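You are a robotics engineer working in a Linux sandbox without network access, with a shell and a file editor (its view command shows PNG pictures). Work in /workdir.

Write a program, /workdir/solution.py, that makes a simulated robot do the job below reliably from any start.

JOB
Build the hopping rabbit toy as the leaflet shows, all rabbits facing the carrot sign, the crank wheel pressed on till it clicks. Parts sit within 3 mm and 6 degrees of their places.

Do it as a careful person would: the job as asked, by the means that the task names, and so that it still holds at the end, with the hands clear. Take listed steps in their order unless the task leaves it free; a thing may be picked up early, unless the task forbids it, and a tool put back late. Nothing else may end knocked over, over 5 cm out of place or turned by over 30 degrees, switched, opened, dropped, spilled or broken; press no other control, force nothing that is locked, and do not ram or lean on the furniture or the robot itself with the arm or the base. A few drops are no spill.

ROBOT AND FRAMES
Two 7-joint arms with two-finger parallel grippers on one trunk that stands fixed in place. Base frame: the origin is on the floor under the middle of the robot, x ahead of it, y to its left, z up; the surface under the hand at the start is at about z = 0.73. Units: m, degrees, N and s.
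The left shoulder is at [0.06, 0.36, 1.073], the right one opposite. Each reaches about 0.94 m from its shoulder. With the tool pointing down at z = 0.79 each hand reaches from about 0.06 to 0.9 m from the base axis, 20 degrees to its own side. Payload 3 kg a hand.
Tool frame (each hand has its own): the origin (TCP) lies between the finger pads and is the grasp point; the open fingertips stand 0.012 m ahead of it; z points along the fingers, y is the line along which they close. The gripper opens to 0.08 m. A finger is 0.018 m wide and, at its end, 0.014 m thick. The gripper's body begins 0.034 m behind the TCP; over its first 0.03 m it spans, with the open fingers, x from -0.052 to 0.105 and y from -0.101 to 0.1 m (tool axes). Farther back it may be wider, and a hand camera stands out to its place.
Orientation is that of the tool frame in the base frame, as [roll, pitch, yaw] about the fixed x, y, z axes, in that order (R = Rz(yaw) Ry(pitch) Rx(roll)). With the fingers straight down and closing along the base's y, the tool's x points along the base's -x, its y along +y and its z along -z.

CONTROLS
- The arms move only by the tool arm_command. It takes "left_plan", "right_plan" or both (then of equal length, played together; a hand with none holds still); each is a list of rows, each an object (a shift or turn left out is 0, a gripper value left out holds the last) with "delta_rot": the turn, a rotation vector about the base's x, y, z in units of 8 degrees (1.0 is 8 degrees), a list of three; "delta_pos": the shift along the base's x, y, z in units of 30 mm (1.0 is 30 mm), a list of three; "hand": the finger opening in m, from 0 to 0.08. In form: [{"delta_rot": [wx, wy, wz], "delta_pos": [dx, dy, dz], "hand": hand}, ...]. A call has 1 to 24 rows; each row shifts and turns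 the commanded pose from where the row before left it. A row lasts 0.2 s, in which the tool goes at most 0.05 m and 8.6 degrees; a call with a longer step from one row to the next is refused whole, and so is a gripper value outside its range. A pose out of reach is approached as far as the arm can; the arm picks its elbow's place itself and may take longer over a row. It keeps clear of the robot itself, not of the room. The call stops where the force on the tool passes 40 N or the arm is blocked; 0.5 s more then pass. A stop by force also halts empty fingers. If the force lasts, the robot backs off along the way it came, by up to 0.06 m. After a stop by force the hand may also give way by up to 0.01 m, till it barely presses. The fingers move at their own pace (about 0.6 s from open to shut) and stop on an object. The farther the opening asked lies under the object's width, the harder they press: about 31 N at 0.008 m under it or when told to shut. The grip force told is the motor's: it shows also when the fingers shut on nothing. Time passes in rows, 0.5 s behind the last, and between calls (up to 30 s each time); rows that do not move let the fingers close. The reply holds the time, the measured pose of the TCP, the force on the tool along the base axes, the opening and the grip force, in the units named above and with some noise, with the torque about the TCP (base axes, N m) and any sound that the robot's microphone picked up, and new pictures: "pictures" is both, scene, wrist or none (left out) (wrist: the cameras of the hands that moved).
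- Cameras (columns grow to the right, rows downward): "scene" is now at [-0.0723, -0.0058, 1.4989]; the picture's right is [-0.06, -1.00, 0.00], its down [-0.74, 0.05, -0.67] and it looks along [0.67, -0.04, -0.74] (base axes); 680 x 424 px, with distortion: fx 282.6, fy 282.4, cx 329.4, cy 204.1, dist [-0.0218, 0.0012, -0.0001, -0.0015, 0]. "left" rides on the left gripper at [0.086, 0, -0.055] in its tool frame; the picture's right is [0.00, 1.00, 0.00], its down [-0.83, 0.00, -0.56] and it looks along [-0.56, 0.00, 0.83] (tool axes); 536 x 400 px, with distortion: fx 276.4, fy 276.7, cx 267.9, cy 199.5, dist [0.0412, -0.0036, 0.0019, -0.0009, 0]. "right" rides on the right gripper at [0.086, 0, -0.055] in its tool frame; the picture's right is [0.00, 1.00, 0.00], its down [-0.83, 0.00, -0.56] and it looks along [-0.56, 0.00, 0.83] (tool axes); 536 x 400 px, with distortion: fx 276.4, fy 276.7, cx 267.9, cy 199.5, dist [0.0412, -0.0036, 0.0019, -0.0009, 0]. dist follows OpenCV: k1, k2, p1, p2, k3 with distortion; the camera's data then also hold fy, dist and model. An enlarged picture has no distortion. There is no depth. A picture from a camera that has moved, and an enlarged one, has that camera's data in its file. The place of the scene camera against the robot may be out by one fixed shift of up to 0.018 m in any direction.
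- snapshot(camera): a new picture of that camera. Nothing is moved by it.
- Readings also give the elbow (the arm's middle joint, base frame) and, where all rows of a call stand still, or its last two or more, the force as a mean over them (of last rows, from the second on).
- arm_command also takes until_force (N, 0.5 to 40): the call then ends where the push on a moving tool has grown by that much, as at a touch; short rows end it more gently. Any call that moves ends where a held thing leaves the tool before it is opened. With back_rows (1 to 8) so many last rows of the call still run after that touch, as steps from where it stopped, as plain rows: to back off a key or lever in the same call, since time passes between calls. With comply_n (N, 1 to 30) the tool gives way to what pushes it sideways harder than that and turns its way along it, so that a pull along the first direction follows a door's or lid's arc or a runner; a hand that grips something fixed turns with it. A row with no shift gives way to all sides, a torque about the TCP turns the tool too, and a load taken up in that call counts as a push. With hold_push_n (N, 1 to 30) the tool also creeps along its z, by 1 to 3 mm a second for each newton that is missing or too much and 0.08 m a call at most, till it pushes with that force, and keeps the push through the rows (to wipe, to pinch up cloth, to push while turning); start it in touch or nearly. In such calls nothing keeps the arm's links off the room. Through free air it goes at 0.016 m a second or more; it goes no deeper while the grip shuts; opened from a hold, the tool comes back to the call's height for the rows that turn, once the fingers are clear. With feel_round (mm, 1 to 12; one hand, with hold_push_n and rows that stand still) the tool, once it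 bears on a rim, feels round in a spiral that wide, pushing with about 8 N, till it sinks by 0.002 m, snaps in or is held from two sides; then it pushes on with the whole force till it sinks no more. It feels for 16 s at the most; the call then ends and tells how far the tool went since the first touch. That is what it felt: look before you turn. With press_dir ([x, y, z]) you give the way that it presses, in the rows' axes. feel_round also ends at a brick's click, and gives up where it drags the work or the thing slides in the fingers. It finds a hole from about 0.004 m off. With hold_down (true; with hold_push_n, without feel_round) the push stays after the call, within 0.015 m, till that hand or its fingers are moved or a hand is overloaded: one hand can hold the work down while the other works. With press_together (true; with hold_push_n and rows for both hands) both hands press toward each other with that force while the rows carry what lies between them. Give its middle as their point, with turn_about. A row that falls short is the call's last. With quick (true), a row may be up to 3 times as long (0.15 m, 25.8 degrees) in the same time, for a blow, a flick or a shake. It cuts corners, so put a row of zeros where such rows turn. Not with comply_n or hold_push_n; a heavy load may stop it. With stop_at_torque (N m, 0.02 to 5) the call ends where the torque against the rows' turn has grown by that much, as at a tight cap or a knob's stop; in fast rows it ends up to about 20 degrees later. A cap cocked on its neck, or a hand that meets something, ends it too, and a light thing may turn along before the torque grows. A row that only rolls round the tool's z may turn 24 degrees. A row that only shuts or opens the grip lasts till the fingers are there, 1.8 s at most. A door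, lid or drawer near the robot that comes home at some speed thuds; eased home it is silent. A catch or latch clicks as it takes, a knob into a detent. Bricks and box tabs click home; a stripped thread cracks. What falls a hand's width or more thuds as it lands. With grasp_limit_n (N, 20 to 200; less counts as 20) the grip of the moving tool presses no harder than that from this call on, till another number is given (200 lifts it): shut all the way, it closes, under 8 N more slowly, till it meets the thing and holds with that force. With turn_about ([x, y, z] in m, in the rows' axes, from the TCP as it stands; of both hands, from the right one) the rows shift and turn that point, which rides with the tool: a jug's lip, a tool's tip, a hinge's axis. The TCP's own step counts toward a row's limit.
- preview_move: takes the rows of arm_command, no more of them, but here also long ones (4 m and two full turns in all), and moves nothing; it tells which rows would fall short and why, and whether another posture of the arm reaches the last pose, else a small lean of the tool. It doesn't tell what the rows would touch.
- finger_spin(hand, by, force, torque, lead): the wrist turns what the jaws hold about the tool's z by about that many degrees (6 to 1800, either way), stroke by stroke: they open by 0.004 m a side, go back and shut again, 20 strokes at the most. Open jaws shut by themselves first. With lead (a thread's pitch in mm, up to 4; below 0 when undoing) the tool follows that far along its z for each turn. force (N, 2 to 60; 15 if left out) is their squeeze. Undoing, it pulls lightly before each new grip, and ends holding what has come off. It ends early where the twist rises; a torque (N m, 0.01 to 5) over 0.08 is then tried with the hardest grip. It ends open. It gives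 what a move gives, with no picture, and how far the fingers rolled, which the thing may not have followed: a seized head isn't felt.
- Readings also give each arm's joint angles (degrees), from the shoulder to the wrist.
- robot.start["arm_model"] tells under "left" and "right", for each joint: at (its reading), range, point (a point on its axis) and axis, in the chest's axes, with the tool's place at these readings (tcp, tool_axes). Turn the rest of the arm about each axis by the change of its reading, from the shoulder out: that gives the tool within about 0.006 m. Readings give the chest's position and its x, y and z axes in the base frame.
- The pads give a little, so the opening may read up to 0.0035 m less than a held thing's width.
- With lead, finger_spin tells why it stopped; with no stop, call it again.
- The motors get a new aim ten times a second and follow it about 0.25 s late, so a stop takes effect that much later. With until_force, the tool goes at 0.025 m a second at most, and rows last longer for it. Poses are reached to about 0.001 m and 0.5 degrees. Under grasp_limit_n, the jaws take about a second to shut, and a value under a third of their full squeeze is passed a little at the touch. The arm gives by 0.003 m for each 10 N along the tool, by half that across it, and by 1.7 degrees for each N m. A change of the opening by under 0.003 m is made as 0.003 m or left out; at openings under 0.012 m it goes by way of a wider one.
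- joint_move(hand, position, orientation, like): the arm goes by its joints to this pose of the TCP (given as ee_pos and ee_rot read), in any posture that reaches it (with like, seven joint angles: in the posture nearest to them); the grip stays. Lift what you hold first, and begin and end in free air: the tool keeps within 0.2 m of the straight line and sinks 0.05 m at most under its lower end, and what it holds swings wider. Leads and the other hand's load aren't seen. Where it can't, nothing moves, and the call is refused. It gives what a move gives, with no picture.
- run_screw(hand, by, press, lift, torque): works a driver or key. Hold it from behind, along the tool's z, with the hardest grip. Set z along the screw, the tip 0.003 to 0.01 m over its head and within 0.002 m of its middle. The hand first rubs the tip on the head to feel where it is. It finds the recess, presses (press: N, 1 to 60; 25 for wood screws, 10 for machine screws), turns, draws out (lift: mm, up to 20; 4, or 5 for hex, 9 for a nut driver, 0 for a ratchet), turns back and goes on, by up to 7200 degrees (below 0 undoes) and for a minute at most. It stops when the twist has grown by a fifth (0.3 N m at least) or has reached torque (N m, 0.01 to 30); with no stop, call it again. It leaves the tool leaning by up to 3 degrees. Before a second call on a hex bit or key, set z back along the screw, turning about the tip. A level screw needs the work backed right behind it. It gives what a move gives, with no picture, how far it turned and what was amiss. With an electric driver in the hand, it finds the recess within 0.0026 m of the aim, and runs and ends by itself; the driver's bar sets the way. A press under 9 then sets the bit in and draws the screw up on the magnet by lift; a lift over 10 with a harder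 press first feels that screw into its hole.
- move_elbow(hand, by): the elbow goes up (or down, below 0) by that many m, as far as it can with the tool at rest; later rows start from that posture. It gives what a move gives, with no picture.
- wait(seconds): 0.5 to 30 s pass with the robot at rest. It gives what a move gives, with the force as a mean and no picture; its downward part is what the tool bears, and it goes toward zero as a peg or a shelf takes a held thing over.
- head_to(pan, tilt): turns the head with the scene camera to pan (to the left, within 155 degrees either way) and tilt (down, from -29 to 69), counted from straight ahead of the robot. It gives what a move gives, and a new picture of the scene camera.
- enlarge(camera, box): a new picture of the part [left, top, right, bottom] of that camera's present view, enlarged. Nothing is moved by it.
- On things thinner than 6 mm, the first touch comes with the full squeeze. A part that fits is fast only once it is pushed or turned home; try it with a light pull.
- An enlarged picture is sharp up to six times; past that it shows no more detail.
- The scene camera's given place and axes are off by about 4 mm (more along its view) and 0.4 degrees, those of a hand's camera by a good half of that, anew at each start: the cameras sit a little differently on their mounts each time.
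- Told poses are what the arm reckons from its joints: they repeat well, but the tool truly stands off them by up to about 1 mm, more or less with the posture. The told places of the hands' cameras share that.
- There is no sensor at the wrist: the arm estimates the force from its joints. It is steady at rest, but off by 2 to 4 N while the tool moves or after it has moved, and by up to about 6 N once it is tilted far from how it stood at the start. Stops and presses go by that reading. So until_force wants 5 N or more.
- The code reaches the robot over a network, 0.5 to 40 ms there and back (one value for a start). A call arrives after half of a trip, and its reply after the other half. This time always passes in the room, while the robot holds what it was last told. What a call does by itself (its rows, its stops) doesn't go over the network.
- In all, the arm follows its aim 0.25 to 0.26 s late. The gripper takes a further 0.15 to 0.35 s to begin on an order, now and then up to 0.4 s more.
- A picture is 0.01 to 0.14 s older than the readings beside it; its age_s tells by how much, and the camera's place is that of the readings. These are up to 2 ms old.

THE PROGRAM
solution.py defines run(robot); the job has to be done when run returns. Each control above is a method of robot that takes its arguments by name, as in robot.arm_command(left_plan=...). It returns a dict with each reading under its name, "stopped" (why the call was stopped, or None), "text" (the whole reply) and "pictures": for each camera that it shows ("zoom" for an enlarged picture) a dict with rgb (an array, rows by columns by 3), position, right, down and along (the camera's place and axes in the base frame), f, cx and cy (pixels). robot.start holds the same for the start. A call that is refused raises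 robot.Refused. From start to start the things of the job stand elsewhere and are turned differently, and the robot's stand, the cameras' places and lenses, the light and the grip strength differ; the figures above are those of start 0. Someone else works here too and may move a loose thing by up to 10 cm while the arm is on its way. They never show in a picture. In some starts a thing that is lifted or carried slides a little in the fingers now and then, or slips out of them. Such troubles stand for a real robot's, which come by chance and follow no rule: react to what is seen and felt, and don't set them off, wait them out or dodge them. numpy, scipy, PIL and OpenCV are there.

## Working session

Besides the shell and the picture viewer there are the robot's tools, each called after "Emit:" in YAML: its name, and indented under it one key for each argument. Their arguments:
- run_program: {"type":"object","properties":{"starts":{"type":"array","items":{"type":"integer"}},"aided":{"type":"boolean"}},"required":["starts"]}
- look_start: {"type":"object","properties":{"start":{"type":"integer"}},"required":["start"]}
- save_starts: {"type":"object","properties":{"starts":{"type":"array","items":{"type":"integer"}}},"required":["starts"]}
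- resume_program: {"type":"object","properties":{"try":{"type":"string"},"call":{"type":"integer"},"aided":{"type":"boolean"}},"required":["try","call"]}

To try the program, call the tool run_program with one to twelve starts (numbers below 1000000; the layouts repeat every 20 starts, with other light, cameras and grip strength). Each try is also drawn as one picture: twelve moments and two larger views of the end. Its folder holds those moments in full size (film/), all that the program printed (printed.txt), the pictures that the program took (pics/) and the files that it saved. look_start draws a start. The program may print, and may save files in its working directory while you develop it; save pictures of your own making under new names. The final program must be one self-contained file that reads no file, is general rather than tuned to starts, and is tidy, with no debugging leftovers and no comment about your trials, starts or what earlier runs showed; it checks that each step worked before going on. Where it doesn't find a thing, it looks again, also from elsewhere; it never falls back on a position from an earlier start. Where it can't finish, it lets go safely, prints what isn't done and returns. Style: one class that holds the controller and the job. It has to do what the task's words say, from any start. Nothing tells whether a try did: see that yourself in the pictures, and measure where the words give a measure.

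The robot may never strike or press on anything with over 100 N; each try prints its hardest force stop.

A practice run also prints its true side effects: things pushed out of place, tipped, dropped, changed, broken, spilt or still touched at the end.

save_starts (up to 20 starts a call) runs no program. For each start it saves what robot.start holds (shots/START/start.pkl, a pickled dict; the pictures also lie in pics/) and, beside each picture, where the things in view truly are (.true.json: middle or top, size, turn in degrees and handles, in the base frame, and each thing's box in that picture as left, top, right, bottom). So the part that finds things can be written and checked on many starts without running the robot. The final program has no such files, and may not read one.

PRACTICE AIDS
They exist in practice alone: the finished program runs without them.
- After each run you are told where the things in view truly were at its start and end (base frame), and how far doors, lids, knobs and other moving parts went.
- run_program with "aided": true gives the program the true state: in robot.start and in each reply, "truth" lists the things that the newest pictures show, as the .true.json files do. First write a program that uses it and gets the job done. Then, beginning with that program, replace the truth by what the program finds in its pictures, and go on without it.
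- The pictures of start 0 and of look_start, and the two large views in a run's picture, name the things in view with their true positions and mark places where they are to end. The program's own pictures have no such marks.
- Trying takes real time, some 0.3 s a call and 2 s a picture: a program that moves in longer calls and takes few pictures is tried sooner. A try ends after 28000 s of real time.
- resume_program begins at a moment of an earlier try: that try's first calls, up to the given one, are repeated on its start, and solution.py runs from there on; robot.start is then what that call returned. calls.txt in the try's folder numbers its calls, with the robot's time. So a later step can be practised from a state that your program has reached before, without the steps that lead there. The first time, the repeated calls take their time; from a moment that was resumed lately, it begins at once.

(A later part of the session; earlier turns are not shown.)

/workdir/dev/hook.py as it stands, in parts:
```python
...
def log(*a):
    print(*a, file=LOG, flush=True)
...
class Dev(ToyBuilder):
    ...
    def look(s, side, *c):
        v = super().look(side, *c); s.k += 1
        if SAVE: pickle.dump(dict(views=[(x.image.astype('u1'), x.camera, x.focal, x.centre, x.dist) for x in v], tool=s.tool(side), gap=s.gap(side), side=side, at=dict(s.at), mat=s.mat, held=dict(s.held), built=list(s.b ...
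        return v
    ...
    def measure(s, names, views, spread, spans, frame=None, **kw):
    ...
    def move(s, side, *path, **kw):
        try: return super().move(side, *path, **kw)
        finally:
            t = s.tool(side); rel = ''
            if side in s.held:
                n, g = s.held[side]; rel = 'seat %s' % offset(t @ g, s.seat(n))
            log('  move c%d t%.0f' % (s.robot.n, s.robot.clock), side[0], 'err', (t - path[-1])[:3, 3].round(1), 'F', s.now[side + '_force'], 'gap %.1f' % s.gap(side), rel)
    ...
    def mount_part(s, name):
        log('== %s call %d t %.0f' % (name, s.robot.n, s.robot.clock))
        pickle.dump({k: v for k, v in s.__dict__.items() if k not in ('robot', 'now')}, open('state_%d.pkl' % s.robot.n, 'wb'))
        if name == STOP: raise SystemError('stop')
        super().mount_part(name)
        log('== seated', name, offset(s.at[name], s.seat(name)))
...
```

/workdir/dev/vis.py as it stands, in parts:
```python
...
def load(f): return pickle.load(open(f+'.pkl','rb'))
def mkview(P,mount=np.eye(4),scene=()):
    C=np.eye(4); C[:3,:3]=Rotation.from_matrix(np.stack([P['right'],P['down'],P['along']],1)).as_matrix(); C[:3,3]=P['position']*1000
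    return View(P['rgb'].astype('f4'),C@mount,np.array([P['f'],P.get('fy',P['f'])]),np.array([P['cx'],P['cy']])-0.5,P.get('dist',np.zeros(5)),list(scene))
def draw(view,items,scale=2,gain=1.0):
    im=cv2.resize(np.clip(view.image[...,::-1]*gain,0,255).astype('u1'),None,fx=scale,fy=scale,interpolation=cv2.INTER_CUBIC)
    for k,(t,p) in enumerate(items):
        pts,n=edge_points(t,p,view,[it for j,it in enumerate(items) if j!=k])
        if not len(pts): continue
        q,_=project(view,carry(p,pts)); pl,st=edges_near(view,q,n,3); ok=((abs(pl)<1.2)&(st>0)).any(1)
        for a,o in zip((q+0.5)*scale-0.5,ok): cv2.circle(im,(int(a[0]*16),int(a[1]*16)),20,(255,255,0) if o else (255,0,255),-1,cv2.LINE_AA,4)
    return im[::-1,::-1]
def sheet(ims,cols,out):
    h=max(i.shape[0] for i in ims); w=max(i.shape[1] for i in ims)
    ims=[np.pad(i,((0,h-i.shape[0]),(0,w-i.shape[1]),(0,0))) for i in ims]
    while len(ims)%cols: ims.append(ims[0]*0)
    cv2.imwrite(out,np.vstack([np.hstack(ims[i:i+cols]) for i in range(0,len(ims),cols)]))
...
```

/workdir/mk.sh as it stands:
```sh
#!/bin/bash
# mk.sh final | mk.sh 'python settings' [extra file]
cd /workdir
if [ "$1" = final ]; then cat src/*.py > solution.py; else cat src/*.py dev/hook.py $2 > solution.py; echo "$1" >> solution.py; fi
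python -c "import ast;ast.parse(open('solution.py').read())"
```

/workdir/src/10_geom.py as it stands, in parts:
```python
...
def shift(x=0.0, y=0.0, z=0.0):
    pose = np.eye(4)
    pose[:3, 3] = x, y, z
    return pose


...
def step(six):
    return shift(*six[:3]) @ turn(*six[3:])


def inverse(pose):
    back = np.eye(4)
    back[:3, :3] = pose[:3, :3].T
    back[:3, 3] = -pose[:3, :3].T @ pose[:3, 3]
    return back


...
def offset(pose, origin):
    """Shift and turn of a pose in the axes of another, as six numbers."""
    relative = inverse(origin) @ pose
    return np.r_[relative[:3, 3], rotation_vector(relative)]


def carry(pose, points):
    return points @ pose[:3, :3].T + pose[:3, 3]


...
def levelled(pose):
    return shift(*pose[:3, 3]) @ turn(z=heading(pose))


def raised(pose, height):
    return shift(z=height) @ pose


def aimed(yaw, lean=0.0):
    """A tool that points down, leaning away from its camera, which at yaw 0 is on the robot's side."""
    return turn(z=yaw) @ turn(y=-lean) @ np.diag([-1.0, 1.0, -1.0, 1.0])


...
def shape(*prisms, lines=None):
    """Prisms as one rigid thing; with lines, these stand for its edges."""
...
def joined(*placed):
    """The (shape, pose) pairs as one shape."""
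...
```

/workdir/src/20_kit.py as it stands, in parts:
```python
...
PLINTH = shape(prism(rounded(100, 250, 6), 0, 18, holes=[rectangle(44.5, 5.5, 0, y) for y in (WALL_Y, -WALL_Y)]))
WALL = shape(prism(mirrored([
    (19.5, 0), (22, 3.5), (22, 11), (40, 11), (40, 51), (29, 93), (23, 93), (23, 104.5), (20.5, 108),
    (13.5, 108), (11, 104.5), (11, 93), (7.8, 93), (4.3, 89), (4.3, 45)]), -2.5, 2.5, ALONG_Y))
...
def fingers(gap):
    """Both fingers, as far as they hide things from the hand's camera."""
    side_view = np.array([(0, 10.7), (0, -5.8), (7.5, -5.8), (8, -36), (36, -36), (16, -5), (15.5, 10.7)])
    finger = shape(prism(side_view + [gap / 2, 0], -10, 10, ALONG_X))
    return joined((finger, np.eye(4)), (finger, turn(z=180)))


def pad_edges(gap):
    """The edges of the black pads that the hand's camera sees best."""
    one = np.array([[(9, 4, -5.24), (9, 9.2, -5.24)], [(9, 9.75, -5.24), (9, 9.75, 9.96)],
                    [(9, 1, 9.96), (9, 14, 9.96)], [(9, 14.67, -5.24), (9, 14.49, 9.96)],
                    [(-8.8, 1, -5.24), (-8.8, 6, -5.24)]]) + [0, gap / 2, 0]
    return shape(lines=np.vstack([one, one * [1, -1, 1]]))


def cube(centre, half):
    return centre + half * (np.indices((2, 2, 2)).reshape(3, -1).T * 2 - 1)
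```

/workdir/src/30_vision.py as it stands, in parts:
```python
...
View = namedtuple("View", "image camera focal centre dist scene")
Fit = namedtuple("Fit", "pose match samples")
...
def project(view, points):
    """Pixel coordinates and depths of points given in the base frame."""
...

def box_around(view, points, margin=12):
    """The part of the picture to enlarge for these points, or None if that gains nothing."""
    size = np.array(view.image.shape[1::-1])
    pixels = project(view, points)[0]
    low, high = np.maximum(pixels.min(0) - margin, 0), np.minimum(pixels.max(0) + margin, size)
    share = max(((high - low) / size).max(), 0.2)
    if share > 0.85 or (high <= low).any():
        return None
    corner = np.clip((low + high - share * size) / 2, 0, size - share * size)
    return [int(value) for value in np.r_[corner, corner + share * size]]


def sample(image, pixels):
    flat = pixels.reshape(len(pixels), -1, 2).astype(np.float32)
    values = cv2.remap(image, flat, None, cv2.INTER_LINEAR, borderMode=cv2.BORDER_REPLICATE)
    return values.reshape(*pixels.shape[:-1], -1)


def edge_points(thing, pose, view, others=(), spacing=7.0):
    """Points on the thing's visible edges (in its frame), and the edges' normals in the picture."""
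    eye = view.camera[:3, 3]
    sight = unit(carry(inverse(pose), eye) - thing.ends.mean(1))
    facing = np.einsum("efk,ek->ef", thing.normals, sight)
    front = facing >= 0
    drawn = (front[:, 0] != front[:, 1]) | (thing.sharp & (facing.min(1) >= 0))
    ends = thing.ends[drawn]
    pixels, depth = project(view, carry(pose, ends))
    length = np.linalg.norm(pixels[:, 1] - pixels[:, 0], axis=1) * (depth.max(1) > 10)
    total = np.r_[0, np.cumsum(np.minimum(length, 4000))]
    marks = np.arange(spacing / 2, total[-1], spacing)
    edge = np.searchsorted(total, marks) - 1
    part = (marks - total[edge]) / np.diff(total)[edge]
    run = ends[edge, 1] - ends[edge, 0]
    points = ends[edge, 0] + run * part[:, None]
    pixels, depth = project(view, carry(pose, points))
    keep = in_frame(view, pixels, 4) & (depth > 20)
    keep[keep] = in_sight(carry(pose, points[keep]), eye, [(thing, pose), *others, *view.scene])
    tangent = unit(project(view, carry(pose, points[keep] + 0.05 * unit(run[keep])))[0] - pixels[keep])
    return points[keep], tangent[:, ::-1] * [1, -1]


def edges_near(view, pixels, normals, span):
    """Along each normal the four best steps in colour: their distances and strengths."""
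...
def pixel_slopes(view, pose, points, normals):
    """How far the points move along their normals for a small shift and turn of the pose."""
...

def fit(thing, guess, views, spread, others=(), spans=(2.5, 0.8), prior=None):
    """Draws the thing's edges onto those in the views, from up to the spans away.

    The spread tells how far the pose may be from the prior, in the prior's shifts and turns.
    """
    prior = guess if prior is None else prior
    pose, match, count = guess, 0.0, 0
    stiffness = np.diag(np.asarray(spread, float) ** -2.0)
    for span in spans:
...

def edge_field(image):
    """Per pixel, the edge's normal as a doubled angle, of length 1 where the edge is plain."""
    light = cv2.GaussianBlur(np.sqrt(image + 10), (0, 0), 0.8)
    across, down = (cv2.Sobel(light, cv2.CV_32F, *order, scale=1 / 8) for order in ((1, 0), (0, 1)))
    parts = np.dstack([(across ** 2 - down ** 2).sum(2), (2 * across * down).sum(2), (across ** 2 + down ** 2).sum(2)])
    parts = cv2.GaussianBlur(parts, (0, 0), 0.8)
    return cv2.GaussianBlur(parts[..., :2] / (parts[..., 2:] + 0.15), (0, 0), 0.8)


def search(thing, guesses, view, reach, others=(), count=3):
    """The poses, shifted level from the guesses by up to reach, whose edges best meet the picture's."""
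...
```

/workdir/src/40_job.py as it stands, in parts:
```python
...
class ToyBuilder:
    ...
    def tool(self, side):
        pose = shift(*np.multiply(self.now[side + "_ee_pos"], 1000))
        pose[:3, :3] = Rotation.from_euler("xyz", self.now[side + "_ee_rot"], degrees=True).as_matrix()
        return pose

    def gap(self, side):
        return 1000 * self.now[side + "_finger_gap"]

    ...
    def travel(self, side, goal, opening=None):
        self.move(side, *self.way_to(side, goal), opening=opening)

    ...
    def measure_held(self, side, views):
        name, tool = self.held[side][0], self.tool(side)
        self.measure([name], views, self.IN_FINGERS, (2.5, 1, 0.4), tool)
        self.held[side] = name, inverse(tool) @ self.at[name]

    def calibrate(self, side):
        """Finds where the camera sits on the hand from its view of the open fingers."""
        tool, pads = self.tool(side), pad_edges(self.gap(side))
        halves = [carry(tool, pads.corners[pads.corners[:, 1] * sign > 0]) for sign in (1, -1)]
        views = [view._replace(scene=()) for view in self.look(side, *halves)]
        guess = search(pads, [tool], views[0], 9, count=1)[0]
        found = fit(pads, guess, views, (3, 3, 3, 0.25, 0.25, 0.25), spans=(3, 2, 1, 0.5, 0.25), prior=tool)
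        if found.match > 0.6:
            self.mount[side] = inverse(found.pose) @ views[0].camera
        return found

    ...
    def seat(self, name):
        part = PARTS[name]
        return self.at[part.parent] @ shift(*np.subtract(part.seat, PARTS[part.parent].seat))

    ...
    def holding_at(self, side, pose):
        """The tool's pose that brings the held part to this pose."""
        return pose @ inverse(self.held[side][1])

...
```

```bash
cd /workdir && grep -v '^  File\|^    ' runs/012_start0/log.txt | cut -c1-200; ls runs/012_start0; cat > dev/cat.py <<'EOF'
import sys,cv2,numpy as np
# cat.py cols files... : tiles all 536x400 panes of the files into pics/t.png
cols=int(sys.argv[1]); P=[]
for f in sys.argv[2:]:
    f,_,sel=f.partition(':'); im=cv2.imread(f); n=max(1,im.shape[1]//536)
    for i in (range(n) if not sel else [int(c) for c in sel]):
        p=cv2.resize(im[:,i*536:(i+1)*536] if im.shape[0]<=400 else im,(536,400)); cv2.putText(p,'/'.join(f.split('/')[-2:])[4:-4],(5,15),0,0.5,(0,255,255),1); P.append(p)
while len(P)%cols: P.append(P[0]*0)
cv2.imwrite('/workdir/pics/t.png',np.vstack([np.hstack(P[i:i+cols]) for i in range(0,len(P),cols)]))
EOF
python dev/cat.py 3 runs/012_start0/m*.jpg
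```

```text
calib left [0. 0. 0. 0. 0. 0.] 0.54
calib right [-1.13 -1.59 -0.41 -0.12  0.07 -0.15] 0.89
== right wall call 9 t 2
 grip right wall left lean 0 0
  move c10 t6 r err [-0.8 -0.6  0.5] F [-2.0, -0.4, 0.2] gap 80.1 
  move c11 t10 l err [ 0.1 -0.  -0. ] F [0.7, -1.3, -1.0] gap 26.9 
  v005 c13 right wall +0  moved [ 0.76  0.79 -0.83 -0.02 -0.03 -0.38] match (0.79, 205) true [-0.7  1.2 -1.2]
  move c14 t12 l err [ 0.1 -0.1 -0.2] F [1.6, -1.1, -0.1] gap 26.9 
  v006 c16 right wall +0  moved [ 0.83 -0.03 -0.19  0.05  0.1  -0.07] match (0.82, 196) true [ 0.2  1.2 -1.4]
  move c18 t15 l err [-0.2  0.4 -0. ] F [1.2, -0.8, -0.9] gap 4.9 seat [ 10.95 290.85  20.04  -0.2   -0.2   -0.11]
  move c19 t18 l err [ 0.4 -0.4  0.5] F [0.7, -1.3, -0.6] gap 4.9 seat [ 0.14 -0.2  26.43  0.2   0.2  -0.21]
  v007 c21 right wall +0 HELD moved [0. 0. 0. 0. 0. 0.] match None true [-0.1  0.  -1. ]
Traceback (most recent call last):
<run_path>.Setback: the right wall is not where it should be

calls.txt
film
film.png
log.txt
m005_right_wall.jpg
m006_right_wall.jpg
m007_right_wall.jpg
pics
printed.txt
solution.py
state_9.pkl
v001.pkl
v002.pkl
v003.pkl
v004.pkl
v005.pkl
v006.pkl
v007.pkl
```

View /workdir/pics/t.png

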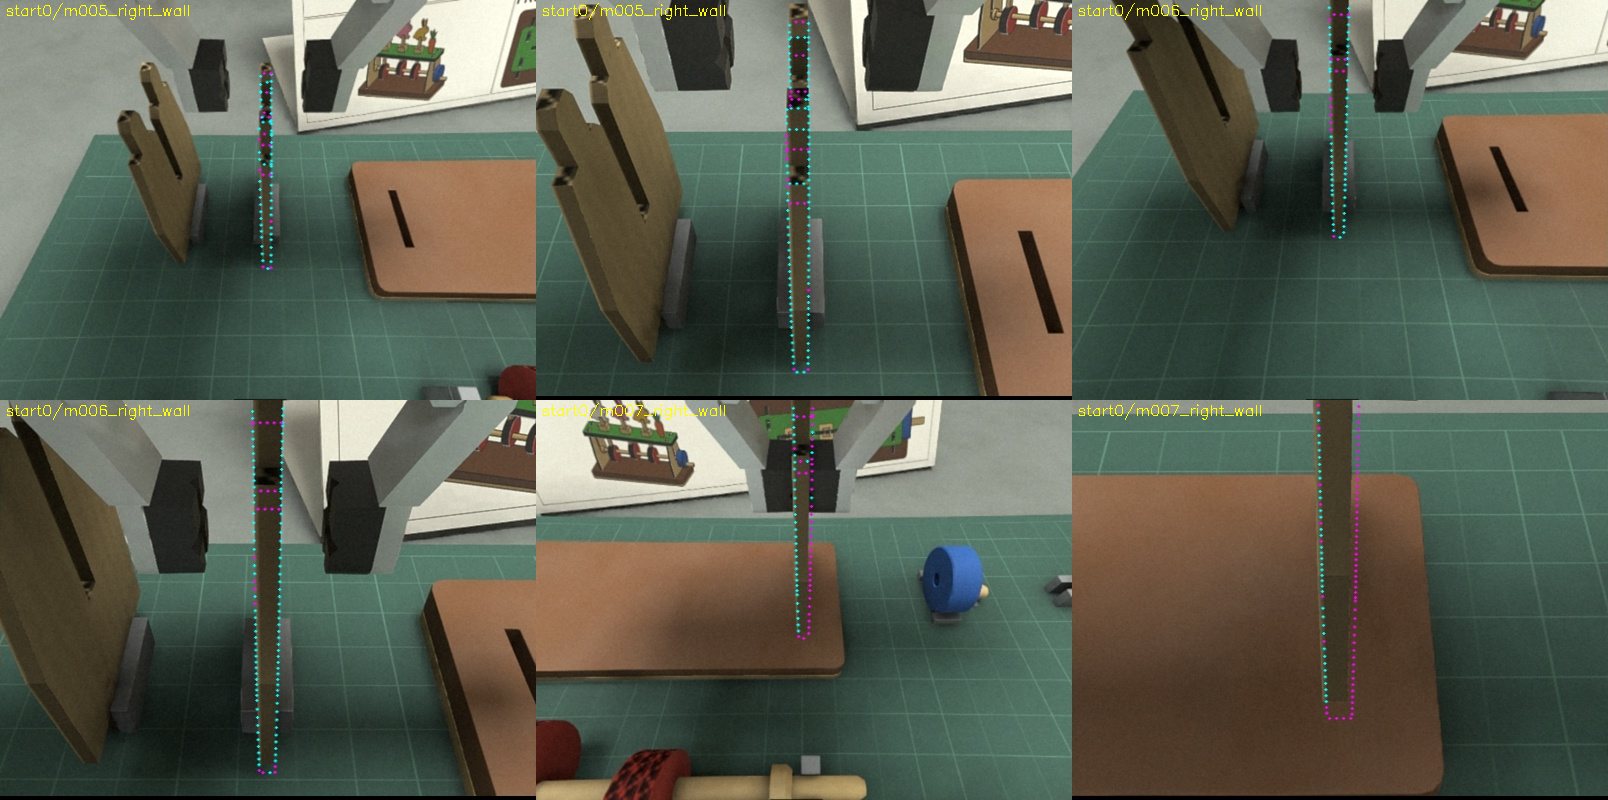

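```bash
cd /workdir && cat >> dev/vis.py <<'EOF'
def loadv(f,fing=True):
    d=load(f); sc=[(fingers(d['gap']),d['tool'])] if fing else []
    d['v']=[View(im.astype('f4'),c,fo,ce,di,sc) for im,c,fo,ce,di in d['views']]; return d
EOF
cat > dev/t3.py <<'EOF'
exec(open('dev/vis.py').read())
d=loadv('runs/012_start0/v001',False); v=d['v']; pads=pad_edges(d['gap']); T=d['tool']
c=search(pads,[T],v[0],9,count=3); print([offset(g,T)[:3] for g in c])
F=fit(pads,c[0],v,(3,3,3,.25,.25,.25),spans=(3,2,1,.5,.25),prior=T); print(offset(F.pose,T),F.match)
ims=[draw(x,[(pads,F.pose)],1.25,1.3) for x in v]
d=loadv('runs/012_start0/v007'); 
ims.append(cv2.resize(np.clip(d['v'][1].image[::-1,::-1,::-1][140:340,130:400]*2,0,255).astype('u1'),None,fx=2.5,fy=2.5,interpolation=cv2.INTER_CUBIC))
sheet(ims,2,'pics/t.png')
EOF
python dev/t3.py
```

```text
[array([-6.14, -1.83,  0.02]), array([-5.99,  2.89,  0.  ]), array([-2.68,  0.76,  0.  ])]
[-6.33 -1.79  0.51 -0.22  0.    0.1 ] 0.5414847161572053
```

View /workdir/pics/t.png

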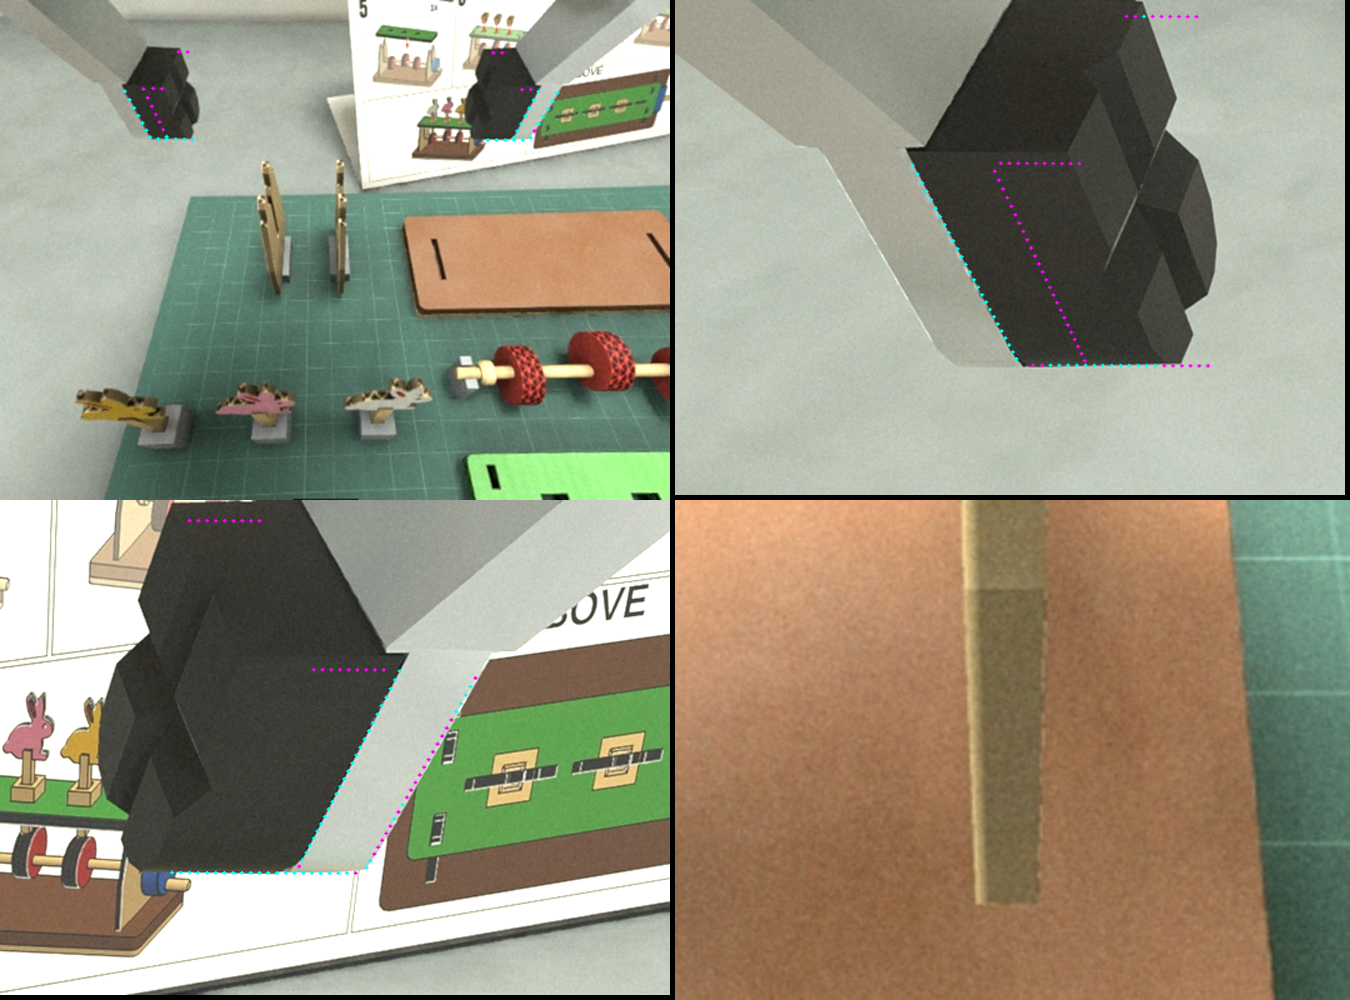

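```bash
cd /workdir && python - <<'EOF'
s=open('src/30_vision.py').read()
a=s.index('def fit('); b=s.index('def edge_field')
s=s[:a]+'''def best_change(slopes, place, trust, reach, stiffness, away):
    """The small change of pose that puts most points on an edge, out of many starting guesses."""
    likely = np.linalg.inv((slopes.T / reach ** 2) @ slopes * 12 / len(reach) + stiffness)
    changes = np.random.default_rng(0).standard_normal((32, 6)) @ np.linalg.cholesky(likely).T
    changes[0] = 0
    products = (slopes[:, :, None] * slopes[:, None]).reshape(-1, 36)
    for share in np.geomspace(0.3, 0.08, 8):
        scale = np.maximum(reach * share, 0.7)
        closeness = 1 / (1 + ((place - (changes @ slopes.T)[..., None]) / scale[:, None]) ** 2)
        pull = trust * closeness ** 2
        weight = pull.max(2) / (4 * scale ** 2)
        target = place[np.arange(len(place)), pull.argmax(2)]
        score = (trust * closeness).max(2).sum(1) / 4 - ((changes + away) @ stiffness * (changes + away)).sum(1)
        changes = np.linalg.solve((weight @ products).reshape(-1, 6, 6) + stiffness,
                                  ((weight * target) @ slopes - stiffness @ away)[..., None])[..., 0]
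    return changes[score.argmax()]


def fit(thing, guess, views, spread, others=(), spans=(2.5, 0.8), prior=None):
    """Draws the thing's edges onto those in the views, from up to the spans away.

    The spread tells how far the pose may be from the prior, in the prior's shifts and turns.
    """
    prior = guess if prior is None else prior
    pose, match, count = guess, 0.0, 0
    stiffness = np.diag(np.asarray(spread, float) ** -2.0)
    for span in spans:
        rows = []
        for view in views:
            points, normals = edge_points(thing, pose, view, others)
            if len(points):
                pixels, depth = project(view, carry(pose, points))
                reach = float(np.clip(span * view.focal[0] / np.median(depth), 2, 30))
                place, strength = edges_near(view, pixels, normals, reach)
                rows.append((pixel_slopes(view, pose, points, normals), place, strength, np.full(len(points), reach)))
        if not rows:
            return Fit(guess, 0.0, 0)
        slopes, place, strength, reach = (np.concatenate(column) for column in zip(*rows))
        change = best_change(slopes, place, strength / (strength + 6), reach, stiffness, offset(pose, prior))
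        pose = pose @ step(change)
        miss = np.abs(place - (slopes @ change)[:, None])
        match, count = ((miss < 1.2) & (strength > 0)).any(1).mean(), len(miss)
    return Fit(pose, match, count)


'''+s[b:]
s=s.replace("margin=12","margin=16")
open('src/30_vision.py','w').write(s)
s=open('src/20_kit.py').read()
a=s.index('    one = np.array'); b=s.index('    return shape(lines')
s=s[:a]+'''    one = np.array([[(9, 9.75, -5.24), (9, 9.75, 9.96)], [(9, 1, 9.96), (9, 9.5, 9.96)],
                    [(-8.8, 1, -5.24), (-8.8, 6, -5.24)]]) + [0, gap / 2, 0]
'''+s[b:]
open('src/20_kit.py','w').write(s)
s=open('src/40_job.py').read()
s=s.replace('''        guess = search(pads, [tool], views[0], 9, count=1)[0]
        found = fit(pads, guess, views, (3, 3, 3, 0.25, 0.25, 0.25), spans=(3, 2, 1, 0.5, 0.25), prior=tool)
''','''        guesses = search(pads, [raised(tool, height) for height in (-4, -2, 0, 2, 4)], views[0], 8)
        found = max((fit(pads, guess, views, (3, 3, 3, 0.25, 0.25, 0.25), spans=(1.5, 0.6, 0.25), prior=tool)
                     for guess in guesses), key=lambda candidate: candidate.match)
''')
open('src/40_job.py','w').write(s)
EOF
cat > dev/t3.py <<'EOF'
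exec(open('dev/vis.py').read())
def cal(v,T,gap):
    pads=pad_edges(gap); t=time.time()
    c=search(pads,[raised(T,h) for h in (-4,-2,0,2,4)],v[0],8)
    Fs=[fit(pads,g,v,(3,3,3,.25,.25,.25),spans=(1.5,.6,.25),prior=T) for g in c]; print([(offset(F.pose,T),round(float(F.match),2)) for F in Fs[:2]],round(time.time()-t,2))
    return max(Fs,key=lambda F:F.match)
for k in (3,1):
    d=loadv('runs/012_start0/v%03d'%k,False); F=cal(d['v'],d['tool'],d['gap'])
M=inverse(d['v'][0].camera)@d['tool']@inverse(F.pose)@d['v'][0].camera
for st in (3,11,25,47):
    r='runs/011_start%d/'%st
    for h in ('left','right'):
        v=[mkview(load(r+h+'_'+n)) for n in ('open','o1','o2')]; cal(v,v[0].camera@inverse(step([86,0,-55,-26.82,-26.77,87.1])),80)
d=loadv('runs/012_start0/v007'); v=[x._replace(camera=x.camera@M) for x in d['v']]; T=d['tool']
th=joined((WALL,d['held']['left'][1])); t=time.time()
F=fit(th,T,v,(2,.3,2,.7,2,.7),spans=(2.5,1,.4)); print(offset(F.pose,T),F.match,time.time()-t)
G=fit(PLINTH,d['at']['plinth'],v,(4,4,2,.3,.3,1.5),[(th,F.pose)],spans=(3,1.2,.5)); print(offset(G.pose,shift(675,-50,750)),G.match,offset(F.pose@d['held']['left'][1],G.pose))
sheet([draw(x,[(th,F.pose),(PLINTH,G.pose)],1.25,1.3) for x in v],2,'pics/t.png')
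EOF
python dev/t3.py
```

```text
[(array([-1.43,  0.89, -0.36, -0.05,  0.01,  0.12]), 0.98), (array([ 2.13,  3.16, -3.31, -0.07,  0.03,  0.08]), 0.79)] 0.12
[(array([-2.47,  0.59, -2.51, -0.22, -0.01,  0.09]), 0.97), (array([ 1.23, -1.76, -5.45, -0.22, -0.03,  0.07]), 0.89)] 0.1
[(array([ 2.13,  1.49, -4.35, -0.07, -0.08, -0.06]), 0.95), (array([-0.49, -0.18, -2.31, -0.13, -0.08,  0.  ]), 0.54)] 0.11
[(array([ 0.43,  1.8 ,  2.06, -0.13,  0.01,  0.13]), 0.95), (array([ 3.92,  3.98, -1.12, -0.08,  0.04,  0.11]), 0.77)] 0.11
[(array([-1.45, -1.1 ,  1.89, -0.2 ,  0.05, -0.05]), 0.93), (array([-1.45, -1.1 ,  1.89, -0.21,  0.05, -0.05]), 0.93)] 0.11
[(array([-4.09, -1.13, -1.14,  0.1 , -0.02,  0.06]), 0.97), (array([-4.09, -1.13, -1.14,  0.11, -0.02,  0.06]), 0.98)] 0.11
[(array([-1.72, -0.75,  2.12,  0.08,  0.03, -0.17]), 0.97), (array([ 1.95,  1.6 , -0.98,  0.12, -0.08, -0.19]), 0.9)] 0.11
[(array([-0.91, -1.44,  3.65, -0.03,  0.03,  0.08]), 0.93), (array([-0.91, -1.44,  3.65, -0.03,  0.03,  0.08]), 0.93)] 0.11
[(array([ 0.8 ,  1.01, -1.17, -0.31, -0.03,  0.13]), 0.93), (array([ 0.8 ,  1.01, -1.17, -0.31, -0.03,  0.13]), 0.93)] 0.12
[(array([-1.83, -0.46,  1.42, -0.13, -0.02,  0.17]), 0.98), (array([-1.83, -0.46,  1.42, -0.13, -0.02,  0.17]), 0.98)] 0.12
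[-0.87  0.11 -0.49  0.04  0.07 -0.01] 0.8982035928143712 0.032195329666137695
[-0.59  0.69 -0.65  0.   -0.05  0.07] 0.9705882352941176 [  -0.03 -100.41   34.16    0.15    0.32   -0.26]
```

View /workdir/pics/t.png

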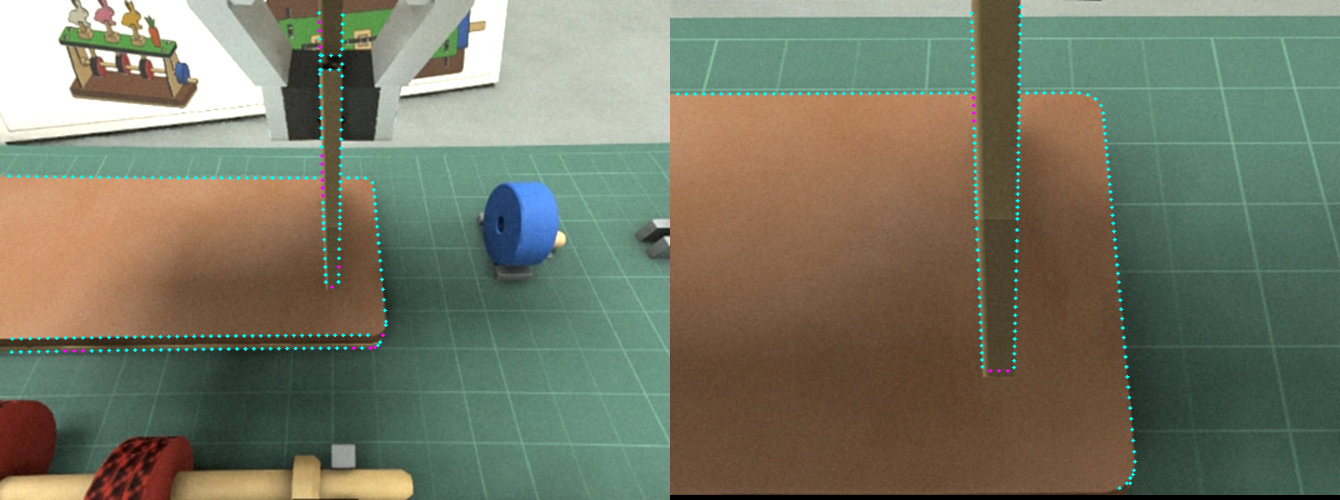

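```bash
cd /workdir && python - <<'EOF'
s=open('src/40_job.py').read()
s=s.replace('''        found = max((fit(pads, guess, views, (3, 3, 3, 0.25, 0.25, 0.25), spans=(1.5, 0.6, 0.25), prior=tool)
                     for guess in guesses), key=lambda candidate: candidate.match)
''','''        black = np.array([(9, sign * (self.gap(side) / 2 + 7.5), z) for sign in (1, -1) for z in (-2, 2, 6)])
        fits = [fit(pads, guess, views, (3, 3, 3, 0.25, 0.25, 0.25), spans=(1.5, 0.6, 0.25), prior=tool)
                for guess in guesses]
        found = max(fits, key=lambda each: each.match - colour_at(views[0], carry(each.pose, black)).mean() / 200)
''')
open('src/40_job.py','w').write(s)
s=open('src/30_vision.py').read()
s=s.replace('''def edge_points(''','''def colour_at(view, points):
    return sample(view.image, project(view, points)[0])


def edge_points(''')
open('src/30_vision.py','w').write(s)
EOF
./mk.sh "STOP='crank wheel'"; cat > dev/lg <<'EOF'
#!/bin/bash
grep -v '^  File\|^    \|^Traceback' /workdir/runs/$1/log.txt | sed 's/  */ /g; s/\[ /[/g; s/ \]/]/g' | cut -c1-${2:-170}
EOF
chmod +x dev/lg
```

```text
(no output)
```

Emit:
run_program:
  starts: [0]
  aided: true

```text
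start 0: the program ran to its end; ended at 70 s after 71 calls; force stops 0; side effects: none; picture: runs/013_start0/film.png
truly, at the start (base frame, m): end wall middle [0.685, 0.14, 0.804], turned -90.0 degrees; end wall middle [0.685, 0.195, 0.804], turned -90.0 degrees; cam shaft middle [0.57, -0.057, 0.779], turned -146.0 degrees; grass deck middle [0.493, -0.05, 0.765], turned -90.0 degrees; guide block middle [0.545, -0.235, 0.763], turned -90.0 degrees; white hopping rabbit middle [0.545, 0.12, 0.807], turned -90.0 degrees; guide block middle [0.545, -0.29, 0.763], turned -90.0 degrees; pink hopping rabbit middle [0.545, 0.192, 0.807], turned -90.0 degrees; guide block middle [0.545, -0.345, 0.763], turned -90.0 degrees; yellow hopping rabbit middle [0.545, 0.264, 0.807], turned -90.0 degrees; carrot sign middle [0.685, -0.34, 0.787], turned -90.0 degrees; crank wheel middle [0.685, -0.259, 0.772], turned 163.0 degrees; toy plinth middle [0.675, -0.05, 0.759], turned -90.0 degrees; cam toy board middle [0.615, -0.05, 0.757], turned -90.0 degrees; cam toy leaflet middle [0.932, -0.078, 0.863], turned -78.0 degrees
truly, at the end (base frame, m): end wall middle [0.675, -0.15, 0.811], turned -90.0 degrees; end wall middle [0.676, 0.051, 0.811], turned -90.0 degrees; cam shaft middle [0.675, -0.056, 0.804], turned -140.0 degrees; grass deck middle [0.493, -0.05, 0.765], turned -90.0 degrees; guide block middle [0.545, -0.235, 0.763], turned -90.0 degrees; white hopping rabbit middle [0.545, 0.12, 0.807], turned -90.0 degrees; guide block middle [0.545, -0.29, 0.763], turned -90.0 degrees; pink hopping rabbit middle [0.545, 0.192, 0.807], turned -90.0 degrees; guide block middle [0.545, -0.345, 0.763], turned -90.0 degrees; yellow hopping rabbit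 middle [0.545, 0.264, 0.807], turned -90.0 degrees; carrot sign middle [0.685, -0.34, 0.787], turned -90.0 degrees; crank wheel middle [0.685, -0.259, 0.772], turned 163.0 degrees; toy plinth middle [0.676, -0.05, 0.759], turned -90.0 degrees; cam toy board middle [0.615, -0.05, 0.757], turned -90.0 degrees; cam toy leaflet middle [0.932, -0.078, 0.863], turned -78.0 degrees
ENDED SystemError('stop')
built 4 calls 71 clock 69.9
```

```bash
cd /workdir && dev/lg 013_start0
```

```text
calib left [-0.57 -3.41 0.68 0.04 -0.1 -0.18] 0.97
calib right [-1.01 -1.41 -0.5 -0.02 0.02 -0.12] 0.97
== right wall call 9 t 2
 grip right wall left lean 0 0
 move c10 t7 r err [-0.2 0.5 -0.2] F [-2.6, -0.3, 0.5] gap 80.1 
 move c11 t10 l err [-0.2 0.2 -0.2] F [1.4, 0.0, 1.0] gap 26.9 
 v005 c13 right wall +0 moved [0.91 0.61 0.18 0.03 0.03 0.04] match (0.93, 202) true [-0.5 0.8 -0.4]
 move c14 t12 l err [0.6 -0.7 -0.3] F [1.4, -1.8, -0.4] gap 26.9 
 v006 c16 right wall +0 moved [0.39 -0.05 -0.44 -0.03 0.08 -0.] match (0.93, 185) true [-0. 0.8 -0.8]
 move c18 t15 l err [-0.6 0.6 0.3] F [2.2, -1.2, -1.0] gap 4.9 seat [10.91 290.42 21.18 -0.1 -0. 0.25]
 move c19 t18 l err [-0.4 0.3 -0.7] F [1.3, -1.2, -0.6] gap 4.9 seat [-0.43 -0.2 25.28 -0.3 0. -0.15]
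 v007 c21 right wall +0 HELD moved [-0.71 0.01 -0.64 -0.06 0.64 -0.06] match (0.89, 167) true [-0.2 0.4 -0.9]
 v007 c21 plinth +0 moved [0.95 0.57 0.02 0.05 -0. 0.09] match (1.0, 235) true [-0.6 0.8 -0.6]
 move c22 t20 l err [1. -0.7 0.6] F [1.6, -0.9, -0.7] gap 4.9 seat [0.93 -0.76 15.59 -0.01 0.04 -0.3]
 v008 c24 right wall +0 HELD moved [-0.29 -0.02 0.14 -0.05 0. 0.12] match (0.89, 171) true [0.1 -0. -0.9]
 v008 c24 plinth +0 moved [0.12 -0.11 0.26 -0.02 -0.08 -0.03] match (1.0, 237) true [-0.5 0.7 -0.3]
 move c25 t22 l err [-0.1 0. -0.6] F [1.1, -1.2, -0.1] gap 4.9 seat [-0.45 0.07 6.32 -0.05 0.23 0.35]
 move c26 t23 l err [-0.3 0. 0.4] F [1.3, -0.8, -0.2] gap 4.9 seat [0.07 -0.08 3.47 -0.05 -0.27 -0.15]
 move c27 t24 l err [0.6 -0.1 1.2] F [1.0, -0.9, 1.9] gap 4.9 seat [0.67 -0.04 -0.29 -0.05 -0.07 0.35]
 move c29 t27 l err [0. 0. -0.5] F [0.6, -1.6, -1.1] gap 20.6 
 v009 c31 right wall +0 moved [-0.1 0.14 0.12 0.02 0.14 -0.01] match (0.9, 203) true [0. 0.8 -0.5]
== seated right wall [0.57 0.1 -0.18 -0.03 0.06 0.34]
== left wall call 31 t 27
 grip left wall left lean 0 0
 move c32 t31 l err [-0.4 0.1 0.4] F [1.8, -0.8, -1.0] gap 26.9 
 v010 c34 left wall +0 moved [0.56 0.36 0.47 0.01 0.01 -0.03] match (0.93, 204) true [-0.8 0.5 -0.1]
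 move c35 t33 l err [0.5 0.4 -0.4] F [2.4, -1.2, -1.3] gap 26.9 
 v011 c37 left wall +0 moved [0.6 0.16 -0.38 -0.01 0.12 0.03] match (0.96, 183) true [-0.1 0.7 -0.5]
 move c39 t36 l err [-0.4 0.3 -0.1] F [0.5, -0.2, -0.1] gap 4.9 seat [9.33 145.82 20.4 0.06 0.48 0.09]
 move c40 t38 l err [0.5 -0.6 0.1] F [1.5, -0.8, -0.5] gap 4.9 seat [0.82 -0.42 26.12 0.16 -0.22 -0.21]
 v012 c42 left wall +0 HELD moved [0.22 -0.03 -0.44 -0.07 0.22 -0.07] match (0.93, 166) true [0.4 0.1 -1.5]
 v012 c42 plinth +1 moved [0.49 -0.06 -0.48 -0.07 -0.02 0.03] match (0.96, 236) true [-0. 0.6 -0.8]
 move c43 t40 l err [-0.1 -0.1 -0.3] F [0.7, -0.7, -0.7] gap 4.9 seat [-0.1 0.13 14.69 0.16 0.03 0.19]
 v013 c45 left wall +0 HELD moved [-0.05 0.02 0.03 0. 0.01 0.02] match (0.92, 171) true [-0.4 0.7 -1.1]
 v013 c45 plinth +1 moved [-0.32 0.16 0.19 -0.02 -0.08 -0.] match (0.99, 239) true [-0.4 0.8 -0.6]
 move c46 t42 l err [-0.3 0.5 0.1] F [1.7, -0.6, -0.2] gap 4.9 seat [-0.58 -0.08 7.03 -0.42 0.22 0.21]
 move c47 t42 l err [-0.5 -0.5 -0.5] F [0.9, 0.1, 0.3] gap 4.9 seat [-0.07 -0.51 2.58 0.08 -0.28 -0.29]
 move c48 t44 l err [0.9 0.2 1.7] F [1.4, -2.1, 1.8] gap 4.9 seat [1.18 0.18 0.25 -0.02 -0.18 0.11]
 move c50 t47 l err [0.3 0.5 0.5] F [1.6, -0.8, -0.6] gap 20.6 
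 v014 c52 left wall +0 moved [-0.04 0.16 0.14 0.08 0.31 -0.2] match (0.92, 207) true [-0.4 0.1 -0.3]
== seated left wall [1.14 0.34 0.38 0.06 0.13 -0.09]
== cam shaft call 52 t 47
 grip cam shaft left lean 0 0
 move c53 t52 l err [0.3 -0.2 -0.7] F [1.4, -1.3, 0.1] gap 29.7 
 v015 c54 cam shaft +0 moved [1.56 0.76 0.77 0. -0. 0.11] match (0.9, 230) true [-0. 1.1 -0.6]
 move c55 t54 l err [-0.4 -0.4 0.1] F [0.7, -0.9, -0.1] gap 29.7 
 v016 c57 cam shaft +0 moved [0.26 0.2 0.59 0.07 0.03 -0.] match (0.83, 450) true [0.2 1.3 0.]
 move c59 t57 l err [0.3 0.2 0.7] F [0.7, -1.1, -1.4] gap 6.6 seat [-104.72 0.14 3.92 0.05 0.08 -0.14]
 move c60 t59 l err [0.1 0.1 -0.5] F [1.6, -0.8, -0.3] gap 6.6 seat [0.45 0.02 66.42 0.15 0.18 0.26]
 v017 c62 cam shaft +0 HELD moved [-0.08 0.35 0.3 0.23 0.18 -0.1] match (0.82, 351) true [-0.4 1.3 -0.7]
 v017 c62 plinth +2 moved [0.97 0.81 0.16 0.03 -0.12 0.26] match (0.78, 242) true [-0.4 1.6 -0.4]
 move c63 t61 l err [0.2 -0.3 -0.3] F [1.5, -1.6, -1.4] gap 6.6 seat [0.43 -0.28 55.46 0.35 -0.01 -0.1]
 v018 c65 cam shaft +0 HELD moved [0.04 -0.05 0.09 -0.07 0.06 0.01] match (0.79, 396) true [-0.5 1.3 -0.7]
 v018 c65 plinth +2 moved [-0.07 -0.17 -0.14 -0.01 -0.34 -0.33] match (0.87, 317) true [-0.5 1.4 -0.6]
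 move c66 t63 l err [0. 0.1 0.4] F [1.7, -1.3, -0.8] gap 6.6 seat [0.74 0.1 48.53 -0.21 -0.12 0.25]
 move c67 t66 l err [-0.4 -0.4 -0.5] F [1.6, -1.1, -0.2] gap 6.6 seat [-0.51 -0.38 2.64 -0.21 -0.11 -0.25]
 move c68 t67 l err [0.2 0.4 1.9] F [1.4, -1.2, 3.3] gap 6.6 seat [0.04 0.44 0.33 0.09 0.19 -0.25]
 move c70 t70 l err [0.2 0.1 -0.1] F [1.5, -1.6, -1.5] gap 23.4 
 v019 c71 cam shaft +0 moved [-0.11 -0.04 -0.59 -0.04 0.02 0.08] match (0.93, 164) true [-0.2 0.8 -0.6]
== seated cam shaft [-0.07 0.4 -0.26 0.04 0.2 -0.17]
== crank wheel call 71 t 70
SystemError: stop
```

```bash
cd /workdir && cat > dev/x1.py <<'EOF'
def press_crank(self, side):
    name='crank wheel'
    self.travel(side, self.holding_at(side, self.seat(name) @ shift(y=-45)))
    def brace(off): return levelled(self.at['cam shaft']) @ shift(y=112+off) @ aimed(-90, 40) @ shift(9, 0, -10)
    self.travel('left', brace(15), opening=0)
    self.measure(self.built, self.look('left', cube(carry(self.at['cam shaft'], np.array([0,100,0])), 35)), self.ON_MAT, (3, 1.2, 0.5))
    self.move('left', brace(5), brace(0.5), pace=self.CREEP*2)
    self.look('left', cube(carry(self.at['cam shaft'], np.array([0,112,0])), 15))
    for back in (45, 19):
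        views = self.look(side, cube(carry(self.seat(name), np.array([0,-back+10,0])), 28))
        self.measure_held(side, views)
        self.measure(self.built, views, self.ON_MAT, (3, 1.2, 0.5))
        self.measure(['cam shaft'], views, (.4,.7,.4,.1,1,.1), (1, 0.5))
        self.move(side, self.holding_at(side, self.seat(name) @ shift(y=-19 if back==45 else -16)), pace=self.SLOW/2)
    for back in np.arange(14,-9,-1.5):
        self.now=self.robot.arm_command(right_plan=[{'delta_pos':[0,1.5/30,0]},{},{}])
        log(back, offset(self.tool(side)@self.held[side][1], self.seat(name)), self.now['right_force'], self.now['left_force'], offset(self.tool('left'),brace(0))[:3],self.gap(side))
        if self.now['right_force'][1]<-33 or 'click' in self.now['text']: break
    log(self.now['text'])
    self.robot.snapshot(camera='scene'); self.look(side)
Dev.press_crank=press_crank
EOF
./mk.sh "STOP='deck'; RESUME='/workdir/runs/013_start0/state_71.pkl'" dev/x1.py; tail -3 runs/013_start0/calls.txt | cut -c1-200
```

```text
69 68.2 s arm_command
70 69.9 s arm_command
71 69.9 s snapshot
```

Emit:
resume_program:
  try: "runs/013_start0"
  call: 71
  aided: true

```text
start 0: the program ran to its end; ended at 71 s after 1 calls; force stops 0; side effects: none; picture: runs/014_start0/film.png
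truly, at the start (base frame, m): end wall middle [0.685, 0.14, 0.804], turned -90.0 degrees; end wall middle [0.685, 0.195, 0.804], turned -90.0 degrees; cam shaft middle [0.57, -0.057, 0.779], turned -146.0 degrees; grass deck middle [0.493, -0.05, 0.765], turned -90.0 degrees; guide block middle [0.545, -0.235, 0.763], turned -90.0 degrees; white hopping rabbit middle [0.545, 0.12, 0.807], turned -90.0 degrees; guide block middle [0.545, -0.29, 0.763], turned -90.0 degrees; pink hopping rabbit middle [0.545, 0.192, 0.807], turned -90.0 degrees; guide block middle [0.545, -0.345, 0.763], turned -90.0 degrees; yellow hopping rabbit middle [0.545, 0.264, 0.807], turned -90.0 degrees; carrot sign middle [0.685, -0.34, 0.787], turned -90.0 degrees; crank wheel middle [0.685, -0.259, 0.772], turned 163.0 degrees; toy plinth middle [0.675, -0.05, 0.759], turned -90.0 degrees; cam toy board middle [0.615, -0.05, 0.757], turned -90.0 degrees; cam toy leaflet middle [0.932, -0.078, 0.863], turned -78.0 degrees
truly, at the end (base frame, m): end wall middle [0.675, -0.15, 0.811], turned -90.0 degrees; end wall middle [0.676, 0.051, 0.811], turned -90.0 degrees; cam shaft middle [0.675, -0.056, 0.804], turned -140.0 degrees; grass deck middle [0.493, -0.05, 0.765], turned -90.0 degrees; guide block middle [0.545, -0.235, 0.763], turned -90.0 degrees; white hopping rabbit middle [0.545, 0.12, 0.807], turned -90.0 degrees; guide block middle [0.545, -0.29, 0.763], turned -90.0 degrees; pink hopping rabbit middle [0.545, 0.192, 0.807], turned -90.0 degrees; guide block middle [0.545, -0.345, 0.763], turned -90.0 degrees; yellow hopping rabbit middle [0.545, 0.264, 0.807], turned -90.0 degrees; carrot sign middle [0.685, -0.34, 0.787], turned -90.0 degrees; crank wheel middle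 [0.685, -0.259, 0.772], turned 163.0 degrees; toy plinth middle [0.676, -0.05, 0.759], turned -90.0 degrees; cam toy board middle [0.615, -0.05, 0.757], turned -90.0 degrees; cam toy leaflet middle [0.932, -0.078, 0.863], turned -78.0 degrees
ENDED AttributeError("Can't get local object 'run.<locals>.<lambda>'")
built 4 calls 72 clock 0
```

```bash
cd /workdir && dev/lg 014_start0
```

```text
== crank wheel call 72 t 0
AttributeError: Can't get local object 'run.<locals>.<lambda>'
```

```bash
cd /workdir && sed -i "s/if k not in ('robot', 'now')/if k not in ('robot', 'now', 'survey')/" dev/hook.py && ./mk.sh "STOP='deck'; RESUME='/workdir/runs/013_start0/state_71.pkl'" dev/x1.py
```

```text
(no output)
```

Emit:
resume_program:
  try: "runs/013_start0"
  call: 71
  aided: true

```text
start 0: the program ran to its end; ended at 123 s after 46 calls; force stops 0; side effects: hop shaft is still touched; picture: runs/015_start0/film.png
truly, at the start (base frame, m): end wall middle [0.685, 0.14, 0.804], turned -90.0 degrees; end wall middle [0.685, 0.195, 0.804], turned -90.0 degrees; cam shaft middle [0.57, -0.057, 0.779], turned -146.0 degrees; grass deck middle [0.493, -0.05, 0.765], turned -90.0 degrees; guide block middle [0.545, -0.235, 0.763], turned -90.0 degrees; white hopping rabbit middle [0.545, 0.12, 0.807], turned -90.0 degrees; guide block middle [0.545, -0.29, 0.763], turned -90.0 degrees; pink hopping rabbit middle [0.545, 0.192, 0.807], turned -90.0 degrees; guide block middle [0.545, -0.345, 0.763], turned -90.0 degrees; yellow hopping rabbit middle [0.545, 0.264, 0.807], turned -90.0 degrees; carrot sign middle [0.685, -0.34, 0.787], turned -90.0 degrees; crank wheel middle [0.685, -0.259, 0.772], turned 163.0 degrees; toy plinth middle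 [0.675, -0.05, 0.759], turned -90.0 degrees; cam toy board middle [0.615, -0.05, 0.757], turned -90.0 degrees; cam toy leaflet middle [0.932, -0.078, 0.863], turned -78.0 degrees
truly, at the end (base frame, m): end wall middle [0.675, -0.141, 0.811], turned -90.0 degrees; end wall middle [0.675, 0.06, 0.811], turned -90.0 degrees; cam shaft middle [0.676, -0.049, 0.804], turned -123.0 degrees; grass deck middle [0.493, -0.05, 0.765], turned -90.0 degrees; guide block middle [0.545, -0.235, 0.763], turned -90.0 degrees; white hopping rabbit middle [0.545, 0.12, 0.807], turned -90.0 degrees; guide block middle [0.545, -0.29, 0.763], turned -90.0 degrees; pink hopping rabbit middle [0.545, 0.192, 0.807], turned -90.0 degrees; guide block middle [0.545, -0.345, 0.763], turned -90.0 degrees; yellow hopping rabbit middle [0.545, 0.264, 0.807], turned -90.0 degrees; carrot sign middle [0.685, -0.34, 0.787], turned -90.0 degrees; crank wheel middle [0.676, -0.175, 0.806], turned -1.0 degrees; toy plinth middle [0.675, -0.041, 0.759], turned -90.0 degrees; cam toy board middle [0.615, -0.05, 0.757], turned -90.0 degrees; cam toy leaflet middle [0.932, -0.078, 0.863], turned -78.0 degrees
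ENDED Setback('the crank wheel is not where it should be')
built 4 calls 117 clock 123.0
```

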